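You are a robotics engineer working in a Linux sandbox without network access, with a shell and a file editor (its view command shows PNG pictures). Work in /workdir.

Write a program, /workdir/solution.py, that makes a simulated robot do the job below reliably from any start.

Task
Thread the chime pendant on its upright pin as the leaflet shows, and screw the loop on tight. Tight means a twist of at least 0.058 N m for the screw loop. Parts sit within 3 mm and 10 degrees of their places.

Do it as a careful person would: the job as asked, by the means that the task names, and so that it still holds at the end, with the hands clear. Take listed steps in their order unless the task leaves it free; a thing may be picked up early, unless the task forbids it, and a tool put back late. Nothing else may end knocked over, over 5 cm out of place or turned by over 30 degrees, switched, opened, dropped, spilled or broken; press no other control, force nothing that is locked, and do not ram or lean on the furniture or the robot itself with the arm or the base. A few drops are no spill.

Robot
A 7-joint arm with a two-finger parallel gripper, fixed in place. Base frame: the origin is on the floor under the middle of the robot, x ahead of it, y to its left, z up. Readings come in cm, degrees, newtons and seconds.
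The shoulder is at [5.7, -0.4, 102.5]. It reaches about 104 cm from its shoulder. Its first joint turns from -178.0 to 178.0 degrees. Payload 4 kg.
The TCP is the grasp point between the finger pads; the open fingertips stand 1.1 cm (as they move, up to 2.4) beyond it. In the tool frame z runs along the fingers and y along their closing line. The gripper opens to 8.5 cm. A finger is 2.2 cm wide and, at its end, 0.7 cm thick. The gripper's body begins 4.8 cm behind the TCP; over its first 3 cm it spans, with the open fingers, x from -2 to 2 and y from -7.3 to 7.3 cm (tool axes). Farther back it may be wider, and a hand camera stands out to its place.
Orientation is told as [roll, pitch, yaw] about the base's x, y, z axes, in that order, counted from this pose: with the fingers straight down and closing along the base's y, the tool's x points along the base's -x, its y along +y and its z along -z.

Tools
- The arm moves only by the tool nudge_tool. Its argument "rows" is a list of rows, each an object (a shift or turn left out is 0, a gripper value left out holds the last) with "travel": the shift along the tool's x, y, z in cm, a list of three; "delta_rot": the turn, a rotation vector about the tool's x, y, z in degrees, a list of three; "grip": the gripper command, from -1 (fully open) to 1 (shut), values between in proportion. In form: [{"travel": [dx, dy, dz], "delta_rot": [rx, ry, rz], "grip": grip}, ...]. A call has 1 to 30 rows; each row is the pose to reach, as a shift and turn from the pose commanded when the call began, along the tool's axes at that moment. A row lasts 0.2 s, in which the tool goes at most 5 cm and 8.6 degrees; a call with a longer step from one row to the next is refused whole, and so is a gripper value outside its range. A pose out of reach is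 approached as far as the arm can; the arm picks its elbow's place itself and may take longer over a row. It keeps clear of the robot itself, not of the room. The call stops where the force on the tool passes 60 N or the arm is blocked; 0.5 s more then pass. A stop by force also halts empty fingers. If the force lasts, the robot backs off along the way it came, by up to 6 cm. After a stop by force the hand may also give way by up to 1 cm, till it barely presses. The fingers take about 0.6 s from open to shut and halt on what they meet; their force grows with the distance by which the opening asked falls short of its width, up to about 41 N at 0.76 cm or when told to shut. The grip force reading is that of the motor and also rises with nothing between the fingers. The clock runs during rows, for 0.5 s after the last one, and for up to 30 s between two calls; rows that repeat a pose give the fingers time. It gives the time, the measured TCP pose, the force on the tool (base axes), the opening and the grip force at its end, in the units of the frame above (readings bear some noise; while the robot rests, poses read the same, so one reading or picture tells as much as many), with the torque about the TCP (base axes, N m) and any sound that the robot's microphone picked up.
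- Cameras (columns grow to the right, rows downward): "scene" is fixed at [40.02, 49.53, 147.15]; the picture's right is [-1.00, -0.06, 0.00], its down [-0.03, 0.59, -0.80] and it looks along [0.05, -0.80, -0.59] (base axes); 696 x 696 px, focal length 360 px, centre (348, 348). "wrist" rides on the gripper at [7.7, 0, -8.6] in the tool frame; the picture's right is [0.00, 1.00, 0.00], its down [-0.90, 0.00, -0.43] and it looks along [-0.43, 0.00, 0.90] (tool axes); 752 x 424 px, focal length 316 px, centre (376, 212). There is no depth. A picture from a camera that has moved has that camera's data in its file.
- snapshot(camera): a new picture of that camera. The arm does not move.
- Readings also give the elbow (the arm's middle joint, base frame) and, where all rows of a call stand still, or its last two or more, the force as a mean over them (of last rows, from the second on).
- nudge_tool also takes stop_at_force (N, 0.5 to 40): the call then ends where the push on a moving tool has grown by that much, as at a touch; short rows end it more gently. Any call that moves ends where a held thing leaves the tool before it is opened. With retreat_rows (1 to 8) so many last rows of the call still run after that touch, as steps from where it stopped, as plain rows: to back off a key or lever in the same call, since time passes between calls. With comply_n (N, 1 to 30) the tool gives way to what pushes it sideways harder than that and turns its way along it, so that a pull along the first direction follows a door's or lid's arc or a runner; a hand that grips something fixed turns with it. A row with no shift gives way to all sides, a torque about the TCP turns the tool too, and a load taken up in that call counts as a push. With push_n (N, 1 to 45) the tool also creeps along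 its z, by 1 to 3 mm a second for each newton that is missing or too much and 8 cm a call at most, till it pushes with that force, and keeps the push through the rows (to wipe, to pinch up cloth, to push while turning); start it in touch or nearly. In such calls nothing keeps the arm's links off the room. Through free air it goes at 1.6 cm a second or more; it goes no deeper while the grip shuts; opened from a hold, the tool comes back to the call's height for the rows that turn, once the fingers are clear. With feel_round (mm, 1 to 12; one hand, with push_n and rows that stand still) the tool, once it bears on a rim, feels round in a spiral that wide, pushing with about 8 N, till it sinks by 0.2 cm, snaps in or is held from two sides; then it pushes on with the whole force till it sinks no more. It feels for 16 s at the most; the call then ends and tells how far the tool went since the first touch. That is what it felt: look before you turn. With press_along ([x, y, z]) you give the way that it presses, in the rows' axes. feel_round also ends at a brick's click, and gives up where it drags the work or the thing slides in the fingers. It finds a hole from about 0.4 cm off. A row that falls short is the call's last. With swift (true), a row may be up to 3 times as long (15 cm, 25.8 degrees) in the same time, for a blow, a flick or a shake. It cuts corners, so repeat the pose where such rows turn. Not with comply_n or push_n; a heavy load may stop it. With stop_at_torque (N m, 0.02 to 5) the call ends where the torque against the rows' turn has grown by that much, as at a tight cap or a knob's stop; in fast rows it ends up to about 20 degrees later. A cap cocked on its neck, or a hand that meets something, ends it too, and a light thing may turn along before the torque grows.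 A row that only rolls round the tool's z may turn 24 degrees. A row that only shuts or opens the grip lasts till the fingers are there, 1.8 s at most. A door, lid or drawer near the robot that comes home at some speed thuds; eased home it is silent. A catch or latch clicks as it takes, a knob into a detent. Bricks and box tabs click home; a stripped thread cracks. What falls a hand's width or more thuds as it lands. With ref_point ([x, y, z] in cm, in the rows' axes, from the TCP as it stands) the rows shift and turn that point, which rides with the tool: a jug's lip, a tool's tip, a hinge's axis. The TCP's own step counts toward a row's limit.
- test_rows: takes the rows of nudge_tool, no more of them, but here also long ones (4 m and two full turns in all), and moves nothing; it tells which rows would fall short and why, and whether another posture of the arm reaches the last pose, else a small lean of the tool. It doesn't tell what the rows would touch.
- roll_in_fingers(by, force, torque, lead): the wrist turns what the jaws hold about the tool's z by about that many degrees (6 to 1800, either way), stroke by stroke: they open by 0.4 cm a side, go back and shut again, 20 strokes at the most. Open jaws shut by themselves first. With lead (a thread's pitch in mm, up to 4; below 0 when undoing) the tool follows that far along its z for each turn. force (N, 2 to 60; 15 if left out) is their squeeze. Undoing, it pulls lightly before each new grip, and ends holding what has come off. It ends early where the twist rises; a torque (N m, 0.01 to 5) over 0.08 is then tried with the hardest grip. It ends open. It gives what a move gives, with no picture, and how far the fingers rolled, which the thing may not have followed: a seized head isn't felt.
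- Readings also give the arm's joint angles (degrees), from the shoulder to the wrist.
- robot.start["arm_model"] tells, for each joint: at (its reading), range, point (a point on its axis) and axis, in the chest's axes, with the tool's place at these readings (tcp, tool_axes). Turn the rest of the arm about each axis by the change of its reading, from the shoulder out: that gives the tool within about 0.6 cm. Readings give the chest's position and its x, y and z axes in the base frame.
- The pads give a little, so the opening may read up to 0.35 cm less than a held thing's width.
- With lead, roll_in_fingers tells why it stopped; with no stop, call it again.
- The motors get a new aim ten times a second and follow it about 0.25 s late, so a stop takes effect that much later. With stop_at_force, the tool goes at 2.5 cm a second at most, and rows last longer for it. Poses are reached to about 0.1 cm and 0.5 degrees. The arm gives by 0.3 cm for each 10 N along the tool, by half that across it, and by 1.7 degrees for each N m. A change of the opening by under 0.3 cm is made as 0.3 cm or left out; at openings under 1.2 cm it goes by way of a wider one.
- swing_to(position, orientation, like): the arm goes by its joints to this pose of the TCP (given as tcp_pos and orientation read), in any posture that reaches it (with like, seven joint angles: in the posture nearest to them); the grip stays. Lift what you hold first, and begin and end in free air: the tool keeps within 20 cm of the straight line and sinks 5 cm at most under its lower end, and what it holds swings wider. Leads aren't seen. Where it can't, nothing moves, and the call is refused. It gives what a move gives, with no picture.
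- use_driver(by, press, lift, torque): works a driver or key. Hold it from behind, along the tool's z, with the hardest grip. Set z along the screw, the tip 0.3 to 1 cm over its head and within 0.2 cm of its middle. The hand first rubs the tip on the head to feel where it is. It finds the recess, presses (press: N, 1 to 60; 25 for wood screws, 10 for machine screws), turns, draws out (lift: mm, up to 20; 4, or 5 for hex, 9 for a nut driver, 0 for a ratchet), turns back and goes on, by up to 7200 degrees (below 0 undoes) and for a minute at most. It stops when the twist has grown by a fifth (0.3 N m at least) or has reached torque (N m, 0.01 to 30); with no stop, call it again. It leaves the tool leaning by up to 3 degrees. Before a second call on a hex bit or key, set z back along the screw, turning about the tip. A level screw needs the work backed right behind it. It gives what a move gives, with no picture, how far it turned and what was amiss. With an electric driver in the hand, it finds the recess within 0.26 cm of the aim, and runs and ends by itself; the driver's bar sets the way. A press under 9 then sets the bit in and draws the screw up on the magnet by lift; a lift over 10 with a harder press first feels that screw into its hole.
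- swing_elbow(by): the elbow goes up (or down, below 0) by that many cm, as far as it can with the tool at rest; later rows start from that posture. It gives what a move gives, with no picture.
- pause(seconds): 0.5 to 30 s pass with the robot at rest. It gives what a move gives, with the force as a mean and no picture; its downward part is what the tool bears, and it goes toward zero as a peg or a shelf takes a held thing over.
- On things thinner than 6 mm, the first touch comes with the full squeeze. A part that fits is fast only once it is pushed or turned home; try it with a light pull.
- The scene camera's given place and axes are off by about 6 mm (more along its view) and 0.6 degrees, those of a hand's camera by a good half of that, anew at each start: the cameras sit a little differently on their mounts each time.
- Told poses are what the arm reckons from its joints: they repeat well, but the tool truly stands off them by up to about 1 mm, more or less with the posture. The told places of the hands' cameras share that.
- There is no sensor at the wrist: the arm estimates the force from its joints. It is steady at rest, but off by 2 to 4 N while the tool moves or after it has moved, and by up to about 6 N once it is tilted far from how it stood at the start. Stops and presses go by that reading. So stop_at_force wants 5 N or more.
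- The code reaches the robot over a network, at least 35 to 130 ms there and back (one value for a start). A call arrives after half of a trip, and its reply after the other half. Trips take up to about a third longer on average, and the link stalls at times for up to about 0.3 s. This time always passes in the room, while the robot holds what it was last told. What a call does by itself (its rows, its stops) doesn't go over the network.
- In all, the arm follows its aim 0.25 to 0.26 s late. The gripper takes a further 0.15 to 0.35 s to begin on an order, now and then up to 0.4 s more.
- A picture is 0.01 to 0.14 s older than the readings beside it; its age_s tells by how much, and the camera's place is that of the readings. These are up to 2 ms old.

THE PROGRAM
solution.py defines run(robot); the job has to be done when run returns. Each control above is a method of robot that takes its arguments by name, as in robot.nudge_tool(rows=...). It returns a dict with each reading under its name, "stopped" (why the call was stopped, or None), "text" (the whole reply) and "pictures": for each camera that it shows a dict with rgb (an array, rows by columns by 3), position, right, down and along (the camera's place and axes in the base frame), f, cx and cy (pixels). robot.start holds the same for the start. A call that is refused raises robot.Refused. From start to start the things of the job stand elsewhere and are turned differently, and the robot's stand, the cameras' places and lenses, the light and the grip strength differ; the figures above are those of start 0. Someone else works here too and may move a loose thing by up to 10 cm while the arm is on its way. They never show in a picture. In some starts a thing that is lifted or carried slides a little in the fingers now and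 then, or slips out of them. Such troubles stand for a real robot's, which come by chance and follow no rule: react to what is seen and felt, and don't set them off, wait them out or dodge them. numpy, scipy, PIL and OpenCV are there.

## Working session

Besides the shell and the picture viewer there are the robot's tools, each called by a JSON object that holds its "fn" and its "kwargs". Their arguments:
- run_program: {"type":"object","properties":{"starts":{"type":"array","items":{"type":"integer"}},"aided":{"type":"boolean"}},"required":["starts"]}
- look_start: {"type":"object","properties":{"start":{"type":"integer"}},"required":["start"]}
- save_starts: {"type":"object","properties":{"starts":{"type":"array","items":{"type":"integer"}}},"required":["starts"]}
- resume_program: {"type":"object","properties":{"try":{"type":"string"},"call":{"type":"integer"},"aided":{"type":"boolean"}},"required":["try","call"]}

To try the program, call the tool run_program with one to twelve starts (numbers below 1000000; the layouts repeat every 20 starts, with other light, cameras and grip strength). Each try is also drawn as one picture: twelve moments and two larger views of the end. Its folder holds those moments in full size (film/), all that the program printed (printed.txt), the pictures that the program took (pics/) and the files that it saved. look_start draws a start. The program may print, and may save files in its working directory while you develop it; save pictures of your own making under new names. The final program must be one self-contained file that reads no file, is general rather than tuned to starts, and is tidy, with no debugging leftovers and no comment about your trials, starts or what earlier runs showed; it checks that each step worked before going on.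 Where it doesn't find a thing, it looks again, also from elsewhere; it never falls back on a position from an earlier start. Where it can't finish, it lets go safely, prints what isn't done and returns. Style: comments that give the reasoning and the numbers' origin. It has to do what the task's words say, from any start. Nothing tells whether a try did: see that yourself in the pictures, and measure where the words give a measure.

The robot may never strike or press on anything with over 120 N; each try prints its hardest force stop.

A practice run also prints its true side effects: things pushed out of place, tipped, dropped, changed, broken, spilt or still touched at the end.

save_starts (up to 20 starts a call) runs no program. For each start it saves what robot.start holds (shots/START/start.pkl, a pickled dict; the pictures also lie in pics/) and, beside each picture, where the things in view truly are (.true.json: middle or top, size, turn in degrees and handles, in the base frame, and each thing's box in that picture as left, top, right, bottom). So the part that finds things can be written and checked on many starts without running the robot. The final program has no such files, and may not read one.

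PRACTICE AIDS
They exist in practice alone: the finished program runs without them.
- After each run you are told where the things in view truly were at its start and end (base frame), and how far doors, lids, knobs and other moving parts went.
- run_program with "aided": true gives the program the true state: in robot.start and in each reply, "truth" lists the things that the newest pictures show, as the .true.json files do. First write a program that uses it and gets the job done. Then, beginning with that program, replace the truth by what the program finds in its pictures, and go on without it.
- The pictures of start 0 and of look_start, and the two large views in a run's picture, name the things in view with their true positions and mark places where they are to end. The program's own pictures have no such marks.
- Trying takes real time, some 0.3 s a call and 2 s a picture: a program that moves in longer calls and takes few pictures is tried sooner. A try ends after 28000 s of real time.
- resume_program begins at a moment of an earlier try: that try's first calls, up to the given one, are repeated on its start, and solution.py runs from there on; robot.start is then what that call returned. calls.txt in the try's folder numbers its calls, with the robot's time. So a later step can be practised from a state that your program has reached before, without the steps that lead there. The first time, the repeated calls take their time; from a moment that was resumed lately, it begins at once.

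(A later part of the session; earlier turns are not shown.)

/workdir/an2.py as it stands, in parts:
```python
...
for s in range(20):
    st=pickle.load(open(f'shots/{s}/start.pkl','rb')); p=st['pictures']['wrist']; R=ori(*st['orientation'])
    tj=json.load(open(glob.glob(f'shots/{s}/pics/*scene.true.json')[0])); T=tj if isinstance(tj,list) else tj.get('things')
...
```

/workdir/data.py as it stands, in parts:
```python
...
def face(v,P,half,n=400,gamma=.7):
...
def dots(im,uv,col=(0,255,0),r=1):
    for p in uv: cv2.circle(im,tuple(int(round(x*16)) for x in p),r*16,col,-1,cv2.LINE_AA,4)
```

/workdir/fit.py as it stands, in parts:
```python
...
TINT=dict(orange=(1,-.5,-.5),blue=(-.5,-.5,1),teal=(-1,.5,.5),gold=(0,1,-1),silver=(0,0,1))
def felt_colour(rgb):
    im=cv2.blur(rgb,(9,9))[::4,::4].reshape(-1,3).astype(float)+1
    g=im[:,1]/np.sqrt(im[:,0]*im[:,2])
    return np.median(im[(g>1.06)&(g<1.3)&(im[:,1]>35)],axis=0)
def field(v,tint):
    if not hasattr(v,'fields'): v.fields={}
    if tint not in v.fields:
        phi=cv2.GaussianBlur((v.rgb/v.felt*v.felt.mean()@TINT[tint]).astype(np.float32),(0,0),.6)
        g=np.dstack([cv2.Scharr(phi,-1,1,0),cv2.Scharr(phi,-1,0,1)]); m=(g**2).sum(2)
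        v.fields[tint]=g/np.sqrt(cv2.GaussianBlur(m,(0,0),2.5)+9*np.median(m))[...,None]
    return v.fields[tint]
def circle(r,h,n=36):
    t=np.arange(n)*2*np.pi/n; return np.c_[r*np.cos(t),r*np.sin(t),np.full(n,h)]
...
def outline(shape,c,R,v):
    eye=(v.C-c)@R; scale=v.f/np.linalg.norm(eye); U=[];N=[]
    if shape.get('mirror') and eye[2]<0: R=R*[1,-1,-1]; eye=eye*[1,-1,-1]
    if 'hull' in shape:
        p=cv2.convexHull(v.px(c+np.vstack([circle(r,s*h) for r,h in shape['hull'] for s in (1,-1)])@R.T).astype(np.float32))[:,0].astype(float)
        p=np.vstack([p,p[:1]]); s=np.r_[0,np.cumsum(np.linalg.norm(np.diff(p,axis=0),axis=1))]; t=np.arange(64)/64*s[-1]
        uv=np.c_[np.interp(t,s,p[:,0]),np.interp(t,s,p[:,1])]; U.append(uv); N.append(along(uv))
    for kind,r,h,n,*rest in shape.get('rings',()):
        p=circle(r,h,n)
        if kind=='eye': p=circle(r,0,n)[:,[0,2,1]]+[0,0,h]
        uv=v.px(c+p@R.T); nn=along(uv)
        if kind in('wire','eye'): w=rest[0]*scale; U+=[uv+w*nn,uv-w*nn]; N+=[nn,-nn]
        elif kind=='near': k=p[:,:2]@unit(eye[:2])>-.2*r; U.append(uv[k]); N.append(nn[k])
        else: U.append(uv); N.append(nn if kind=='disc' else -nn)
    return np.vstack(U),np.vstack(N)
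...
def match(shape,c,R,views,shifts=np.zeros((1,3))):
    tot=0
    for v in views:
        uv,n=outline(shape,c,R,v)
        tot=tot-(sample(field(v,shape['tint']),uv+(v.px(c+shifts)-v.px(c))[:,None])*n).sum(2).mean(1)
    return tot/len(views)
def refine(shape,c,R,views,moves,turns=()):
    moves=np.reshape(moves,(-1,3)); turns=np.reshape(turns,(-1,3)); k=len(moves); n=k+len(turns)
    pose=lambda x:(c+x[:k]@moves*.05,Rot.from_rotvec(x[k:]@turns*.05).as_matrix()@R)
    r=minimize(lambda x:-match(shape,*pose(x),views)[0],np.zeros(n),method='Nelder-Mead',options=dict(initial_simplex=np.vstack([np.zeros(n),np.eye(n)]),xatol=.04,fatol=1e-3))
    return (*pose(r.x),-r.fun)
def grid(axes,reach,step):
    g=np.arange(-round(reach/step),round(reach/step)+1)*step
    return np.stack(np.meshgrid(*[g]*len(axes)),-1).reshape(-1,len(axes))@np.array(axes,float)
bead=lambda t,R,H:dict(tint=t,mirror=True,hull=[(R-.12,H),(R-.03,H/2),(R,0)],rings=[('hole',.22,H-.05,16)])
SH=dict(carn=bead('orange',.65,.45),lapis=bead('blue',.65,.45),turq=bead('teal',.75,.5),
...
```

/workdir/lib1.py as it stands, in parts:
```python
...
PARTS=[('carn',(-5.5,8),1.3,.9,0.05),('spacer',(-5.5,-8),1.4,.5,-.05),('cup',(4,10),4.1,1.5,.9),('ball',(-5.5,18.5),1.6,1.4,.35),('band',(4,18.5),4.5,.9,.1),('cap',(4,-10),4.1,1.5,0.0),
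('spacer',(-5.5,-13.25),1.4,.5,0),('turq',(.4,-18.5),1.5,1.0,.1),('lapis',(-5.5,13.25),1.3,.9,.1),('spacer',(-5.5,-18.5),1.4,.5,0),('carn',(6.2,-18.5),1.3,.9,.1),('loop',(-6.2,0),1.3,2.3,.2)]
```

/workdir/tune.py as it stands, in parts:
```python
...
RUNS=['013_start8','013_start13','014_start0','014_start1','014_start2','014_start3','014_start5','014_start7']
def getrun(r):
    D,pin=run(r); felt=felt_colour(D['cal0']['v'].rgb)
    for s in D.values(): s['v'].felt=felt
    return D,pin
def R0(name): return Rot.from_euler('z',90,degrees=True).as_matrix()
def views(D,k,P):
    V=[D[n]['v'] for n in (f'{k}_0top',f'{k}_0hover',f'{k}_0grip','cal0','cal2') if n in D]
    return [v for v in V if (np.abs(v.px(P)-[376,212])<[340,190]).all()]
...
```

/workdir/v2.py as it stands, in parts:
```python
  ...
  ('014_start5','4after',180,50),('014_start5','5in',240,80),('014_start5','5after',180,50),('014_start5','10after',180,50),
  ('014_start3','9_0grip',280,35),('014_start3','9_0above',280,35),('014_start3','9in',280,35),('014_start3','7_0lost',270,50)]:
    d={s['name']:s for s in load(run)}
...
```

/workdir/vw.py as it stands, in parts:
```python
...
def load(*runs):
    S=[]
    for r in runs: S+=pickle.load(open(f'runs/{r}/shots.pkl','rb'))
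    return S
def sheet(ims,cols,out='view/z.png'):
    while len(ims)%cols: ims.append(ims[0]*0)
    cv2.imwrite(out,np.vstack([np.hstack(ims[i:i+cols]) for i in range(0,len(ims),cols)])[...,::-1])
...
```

View /workdir/view/z.png

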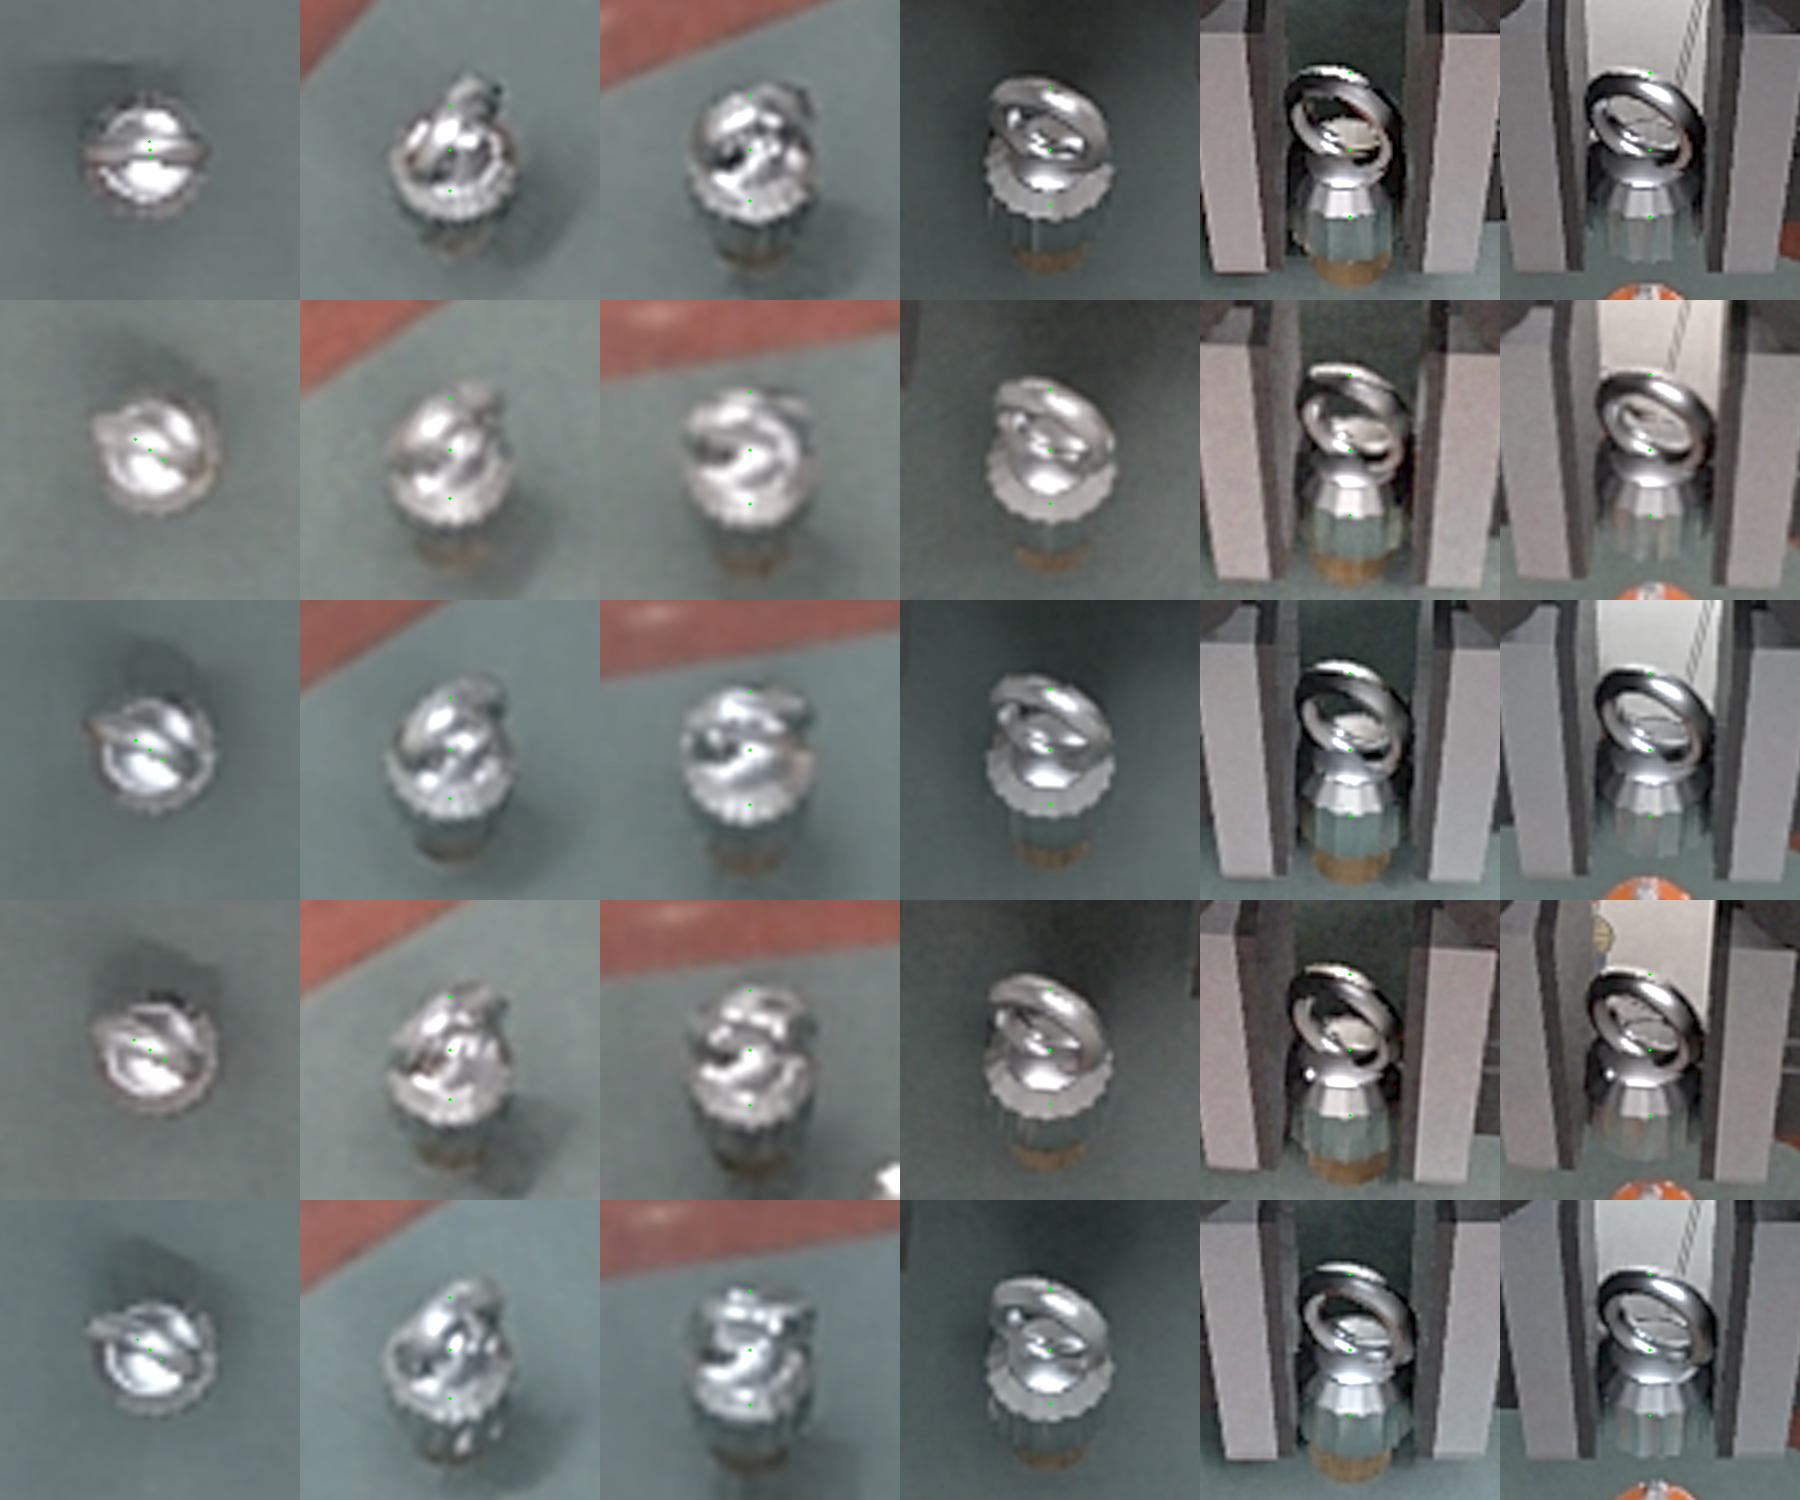

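```bash
cd /workdir && python - <<'E'
s=open('fit.py').read()
s=s.replace("def field(v,tint):","def field(v,tint):\n    tint=tuple(tint)").replace("@TINT[tint]","@np.array(tint)")
s=s.replace("v.px(c+np.vstack([circle(r,s*h) for r,h in shape['hull'] for s in (1,-1)])@R.T)","v.px(c+shape['hull']@R.T)")
s=s[:s.index('bead=lambda')]
s+='''
def barrel(*prof): return np.vstack([circle(r,s*h) for r,h in prof for s in (1,-1)])
def eye(r,h,t): return np.vstack([circle(r,s*t)[:,[0,2,1]]+[0,0,h] for s in (1,-1)])
def bead(t,H): return lambda R,r,r2,hr,hh:dict(tint=t,mirror=True,hull=barrel((r,H),(r2,H/2),(R,0)),rings=[('hole',hr,hh,16)])
MAKE=dict(carn=(bead((1,-.5,-.5),.45),[.65,.53,.62,.22,.4]),lapis=(bead((-.5,-.5,1),.45),[.65,.53,.62,.22,.4]),turq=(bead((-1,.5,.5),.5),[.75,.63,.72,.22,.45]),
 spacer=(lambda r,r2,h2,hr,hh:dict(tint=(.5,.5,-.8),mirror=True,hull=np.vstack([circle(r,.25),circle(r2,h2)]),rings=[('hole',hr,hh,16)]),[.65,.6,-.15,.27,.2]),
 ball=(lambda a,b,c,d,hr,hh:dict(tint=(.5,.5,-1),mirror=True,hull=barrel((a,.7),(b,.53),(c,.28),(d,0)),rings=[('hole',hr,hh,16)]),[.36,.58,.73,.78,.24,.62]),
 band=(lambda r,h,ri,hi:dict(tint=(.5,.5,-1),mirror=True,hull=barrel((r,h)),rings=[('hole',ri,hi,48)]),[2.25,.45,1.9,0]),
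 cup=(lambda r,h,w,r2,h2,w2,r3,h3,r4:dict(tint=(0,0,1),rings=[('wire',r,h,48,w),('wire',r2,h2,24,w2),('disc',r3,h3,16),('hole',r4,h3,8)]),[2,.75,.05,1.2,-.4,.04,.42,-.45,.22]),
 cap=(lambda r,h,w,r2,h2,w2,r3,h3,r4:dict(tint=(0,0,1),rings=[('wire',r,h,48,w),('wire',r2,h2,24,w2),('disc',r3,h3,16),('hole',r4,h3,8)]),[2,-.4,.05,1.2,.45,.04,.42,.75,.22]),
 loop=(lambda r,h,re,he,t,r2,h2:dict(tint=(0,0,1),hull=np.vstack([circle(r,h),eye(re,he,t)]),rings=[('near',r2,h2,24)]),[.62,-.4,.62,.5,.08,.42,.1]))
import os,pickle
if os.path.exists('params.pkl'):
    for k,p in pickle.load(open('params.pkl','rb')).items():
        if len(p)==len(MAKE[k][1]): MAKE[k]=(MAKE[k][0],p)
SH={k:f(*p) for k,(f,p) in MAKE.items()}
'''
open('fit.py','w').write(s)
E
cat > tune2.py <<'E'
from tune import *
import fit
def small(v,P,r=90):
    u=np.round(v.px(P)).astype(int); lo=np.maximum(u-r,0); w=copy.copy(v); w.rgb=v.rgb[lo[1]:u[1]+r,lo[0]:u[0]+r].copy(); w.c=v.c-lo; w.pic=None; w.fields={}; return w
if not os.path.exists('samples.pkl'):
    X=[]
    for r in RUNS:
        D,pin=getrun(r); E=[]
        for k in (0,3,7,8,10):
            name,off,d,H,low=PARTS[k]; P=np.r_[pin+off,91.9+H/2]; V=views(D,k,P); g=grid(np.eye(3),.6,.1)
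            E.append(refine(SH[name],P+g[match(SH[name],P,np.eye(3),V,g).argmax()],np.eye(3),V,np.eye(3))[0]-P)
        e=np.median(E,0); print(r,e)
        for k,(name,off,d,H,low) in enumerate(PARTS):
            P=np.r_[pin+off,91.9+H/2]+e
            for n in (f'{k}_0top',f'{k}_0hover',f'{k}_0grip','cal0','cal1','cal2'):
                if n in D and (np.abs(D[n]['v'].px(P)-[376,212])<[330,170]).all(): X.append((r,k,name,n,P,small(D[n]['v'],P)))
    pickle.dump(X,open('samples.pkl','wb'))
X=pickle.load(open('samples.pkl','rb'))
if __name__=='__main__':
  out=pickle.load(open('params.pkl','rb')) if os.path.exists('params.pkl') else {}
  for name in sys.argv[1:] or MAKE:
    f,p=MAKE[name]; p=np.array(p,float); S=[x for x in X if x[2]==name][:70]; R=R0(name); Ps=[x[4] for x in S]
    for it in range(2):
        def cost(q): sh=f(*(p+q*.03)); return -np.mean([match(sh,P,R,[x[5]])[0] for P,x in zip(Ps,S)])
        n=len(p); r=minimize(cost,np.zeros(n),method='Nelder-Mead',options=dict(initial_simplex=np.vstack([np.zeros(n),np.eye(n)]),xatol=.1,fatol=1e-3,maxfev=300)); p=p+r.x*.03
        sh=f(*p); F=[refine(sh,x[4],R,[x[5]],np.eye(3)[:2]) for x in S]; d=np.array([f_[0]-x[4] for f_,x in zip(F,S)])
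        grp=np.array([x[3].split('_0')[-1] for x in S]); Ps=[x[4]+di-d[grp==g].mean(0) for x,di,g in zip(S,d,grp)]
    print(name,p.round(3).tolist(),-r.fun); out[name]=p
    for g in sorted(set(grp)): print('   ',g,(d[grp==g,:2]*10).mean(0),(d[grp==g,:2]*10).std(0),np.percentile([f_[2] for f_,gg in zip(F,grp) if gg==g],[0,50]))
  pickle.dump(out,open('params.pkl','wb'))
E
time python tune2.py
```

```text
013_start8 [ 0.06 -0.08  0.04]
013_start13 [-0.1  -0.01  0.01]
014_start0 [ 0.03  0.09 -0.4 ]
014_start1 [0.05 0.   0.08]
014_start2 [ 0.12 -0.04  0.48]
014_start3 [-0.01  0.01  0.03]
014_start5 [ 0.05 -0.03 -0.07]
014_start7 [-0.07 -0.1   0.3 ]
carn [0.633, 0.534, 0.621, 0.197, 0.34] 1.3241322453245012
    cal0 [0.09 0.13] [0.48 0.23] [1.21 1.38]
    cal1 [-0.2   0.27] [0.32 0.16] [1.29 1.37]
    cal2 [-0.13  0.35] [0.23 0.17] [1.29 1.35]
    grip [0.15 0.01] [0.37 0.46] [0.98 1.13]
    hover [0.11 0.1 ] [0.18 0.25] [1.35 1.41]
    top [-0.02 -0.01] [0.29 0.27] [1.38 1.46]
lapis [0.632, 0.526, 0.613, 0.191, 0.307] 1.3144914047142269
    cal0 [ 0.03 -0.11] [0.12 0.21] [1.38 1.43]
    cal1 [-0.11  0.02] [0.19 0.23] [1.31 1.37]
    cal2 [-0.16  0.22] [0.35 0.18] [1.26 1.35]
    grip [-0.03  0.01] [0.19 0.4 ] [0.98 1.06]
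    hover [ 0.03 -0.35] [0.05 0.28] [1.38 1.45]
    top [-0.23 -0.43] [0.14 0.2 ] [1.4  1.42]
turq [0.736, 0.61, 0.705, 0.193, 0.394] 1.3492585615518862
    cal0 [0.18 0.08] [0.55 0.21] [1.33 1.42]
    grip [ 0.13 -0.  ] [0.33 0.25] [1.12 1.24]
    hover [ 0.06 -0.03] [0.17 0.11] [1.37 1.42]
    top [-0.21 -0.12] [0.2 0.2] [1.32 1.36]
spacer [0.619, 0.53, -0.186, 0.229, 0.114] 1.3157566263423706
    cal0 [-0.18  0.37] [0.42 0.26] [1.32 1.53]
    cal1 [-0.21  0.34] [0. 0.] [1.45 1.45]
    cal2 [0.35 0.42] [0.87 0.8 ] [0.7  1.36]
    grip [0.06 0.28] [0.27 0.31] [0.99 1.21]
    hover [-0.18  0.08] [0.27 0.3 ] [1.32 1.38]
    top [0.2  0.21] [0.25 0.35] [1.53 1.56]
ball [0.415, 0.561, 0.703, 0.756, 0.194, 0.574] 1.1045027161468142
    cal0 [-0.08  0.22] [0.18 0.28] [1.18 1.27]
    cal1 [ 0.06 -0.11] [0.41 0.59] [0.44 0.83]
    cal2 [-0.11  0.18] [0.33 0.37] [1.03 1.17]
    grip [0.17 0.05] [0.29 0.52] [0.76 0.8 ]
    hover [0.07 0.27] [0.25 0.22] [1.31 1.34]
    top [0.09 0.21] [0.14 0.15] [1.36 1.39]
band [2.271, 0.436, 1.841, 0.03] 1.0823227320056028
    cal0 [-0.11  0.16] [0.18 0.5 ] [0.58 0.67]
    cal1 [-0.14  0.24] [0.25 0.47] [0.89 1.16]
    cal2 [-0.25  0.38] [0.39 0.57] [0.37 0.62]
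    grip [-0.13  0.09] [0.27 0.64] [1.15 1.21]
    hover [-0.13  0.2 ] [0.18 0.23] [1.31 1.37]
    top [-0.01  0.16] [0.2  0.18] [1.32 1.49]
cup [1.993, 0.697, 0.082, 1.264, -0.415, 0.092, 0.455, -0.371, 0.272] 0.7377960195640714
    cal0 [-0.11  0.07] [0.19 0.34] [0.64 0.67]
    cal1 [-0.05  0.12] [0.16 0.4 ] [0.61 0.68]
    cal2 [0.01 0.19] [0.3  0.34] [0.61 0.71]
    grip [ 0.   -0.02] [0.31 0.4 ] [0.56 0.62]
    hover [-0.2   0.04] [0.2  0.35] [0.8  0.83]
    top [0.18 0.14] [0.16 0.15] [0.6  1.23]
cap [1.998, -0.237, 0.083, 1.257, 0.434, 0.079, 0.458, 0.707, 0.216] 0.8446412543360196
    cal0 [0.12 0.17] [0.44 0.15] [0.73 0.88]
    cal1 [0.09 0.15] [0.44 0.18] [0.83 0.94]
    grip [ 0.02 -0.01] [0.41 0.29] [0.56 0.61]
    hover [-0.07  0.08] [0.15 0.17] [0.82 0.86]
    top [-0.   -0.06] [0.27 0.19] [0.97 1.1 ]
loop [0.519, -0.51, 0.481, 0.748, 0.02, 0.477, 0.024] 0.8183148022272355
    cal0 [0.23 0.83] [0.17 0.12] [0.89 1.  ]
    cal1 [ 0.1  -0.33] [0.21 0.22] [0.79 0.83]
    cal2 [ 0.22 -0.26] [0.25 0.31] [0.57 0.75]
    grip [0.1  0.21] [0.37 0.35] [0.62 0.73]
    hover [-0.28  0.56] [0.34 0.44] [0.82 0.89]
    top [0.12 0.28] [0.11 0.23] [1.06 1.2 ]
real	0m40.920s
user	0m40.585s
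sys	0m0.476s
```

```bash
cd /workdir && cat > v4.py <<'E'
from tune import *
ims=[]
for r,e in [('013_start13',[-.1,-.01,.01]),('014_start1',[.05,0,.08]),('013_start8',[.06,-.08,.04])]:
    D,pin=getrun(r); P=np.r_[pin,102.3]+e
    for n in ('cal0','cal2','0_0above','2after','6_0above','9_0above','10_0above','11_0above','0in','1in','2in','3in','5in','7in','10in','10after'):
        v=D[n if n in D else n.replace('_0','')]['v']
        im,to=face(v,P-[0,0,.5],1.1,240); dots(im,to([P])); cv2.putText(im,n,(3,14),0,.5,(255,255,0),1); ims.append(im)
sheet(ims,8)
for s in range(20):
    rgb=pickle.load(open(f'shots/{s}/start.pkl','rb'))['pictures']['wrist']['rgb']
    im=cv2.blur(rgb.astype(np.float32),(9,9))+1; g=im[...,1]/np.sqrt(im[...,0]*im[...,2]); f=felt_colour(rgb)
    br=im.min(2)>150
    print(s,f.round(),(f[1]/np.sqrt(f[0]*f[2])).round(3),'floor',np.median(g[10:40,50:200]).round(3),'white',np.median(g[br]).round(3) if br.any() else 0,np.percentile(g,[90,97,99]).round(3),end=' | ' if s%2==0 else '\n')
E
python v4.py
```

```text
0 [129. 141. 135.] 1.068 floor 0.972 white 0.999 [1.02 1.06 1.07] | 1 [100. 116. 116.] 1.077 floor 0.998 white 1.005 [1.03 1.08 1.08]
2 [ 99. 108. 101.] 1.08 floor 0.989 white 1.009 [1.04 1.08 1.09] | 3 [110. 120. 116.] 1.062 floor 0.968 white 0.993 [1.   1.05 1.06]
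4 [67. 80. 80.] 1.093 floor 1.002 white 1.008 [1.07 1.09 1.1 ] | 5 [67. 74. 71.] 1.073 floor 0.966 white 0.989 [1.05 1.07 1.08]
6 [84. 85. 77.] 1.057 floor 0.969 white 0.988 [1.03 1.06 1.07] | 7 [68. 82. 82.] 1.098 floor 1.005 white 1.009 [1.06 1.09 1.1 ]
8 [99. 98. 86.] 1.062 floor 0.968 white 0.987 [1.01 1.06 1.06] | 9 [100. 111. 107.] 1.073 floor 0.98 white 0.994 [1.02 1.07 1.08]
10 [102. 114. 109.] 1.081 floor 0.997 white 1.008 [1.02 1.08 1.09] | 11 [90. 98. 94.] 1.065 floor 0.965 white 0.981 [1.03 1.06 1.07]
12 [69. 78. 76.] 1.077 floor 1.006 white 1.008 [1.04 1.09 1.1 ] | 13 [67. 75. 74.] 1.065 floor 0.979 white 0.99 [1.06 1.07 1.07]
14 [87. 93. 86.] 1.075 floor 0.974 white 0.995 [1.05 1.07 1.07] | 15 [94. 84. 59.] 1.128 floor 0.962 white 0.975 [1.02 1.04 1.05]
16 [78. 87. 84.] 1.075 floor 0.986 white 1.005 [1.07 1.08 1.09] | 17 [ 93. 104. 100.] 1.078 floor 0.993 white 1.004 [1.05 1.08 1.09]
18 [105. 115. 112.] 1.06 floor 0.969 white 0.986 [1.   1.06 1.06] | 19 [107. 129. 132.] 1.085 floor 0.991 white 1.006 [1.03 1.07 1.08]
```

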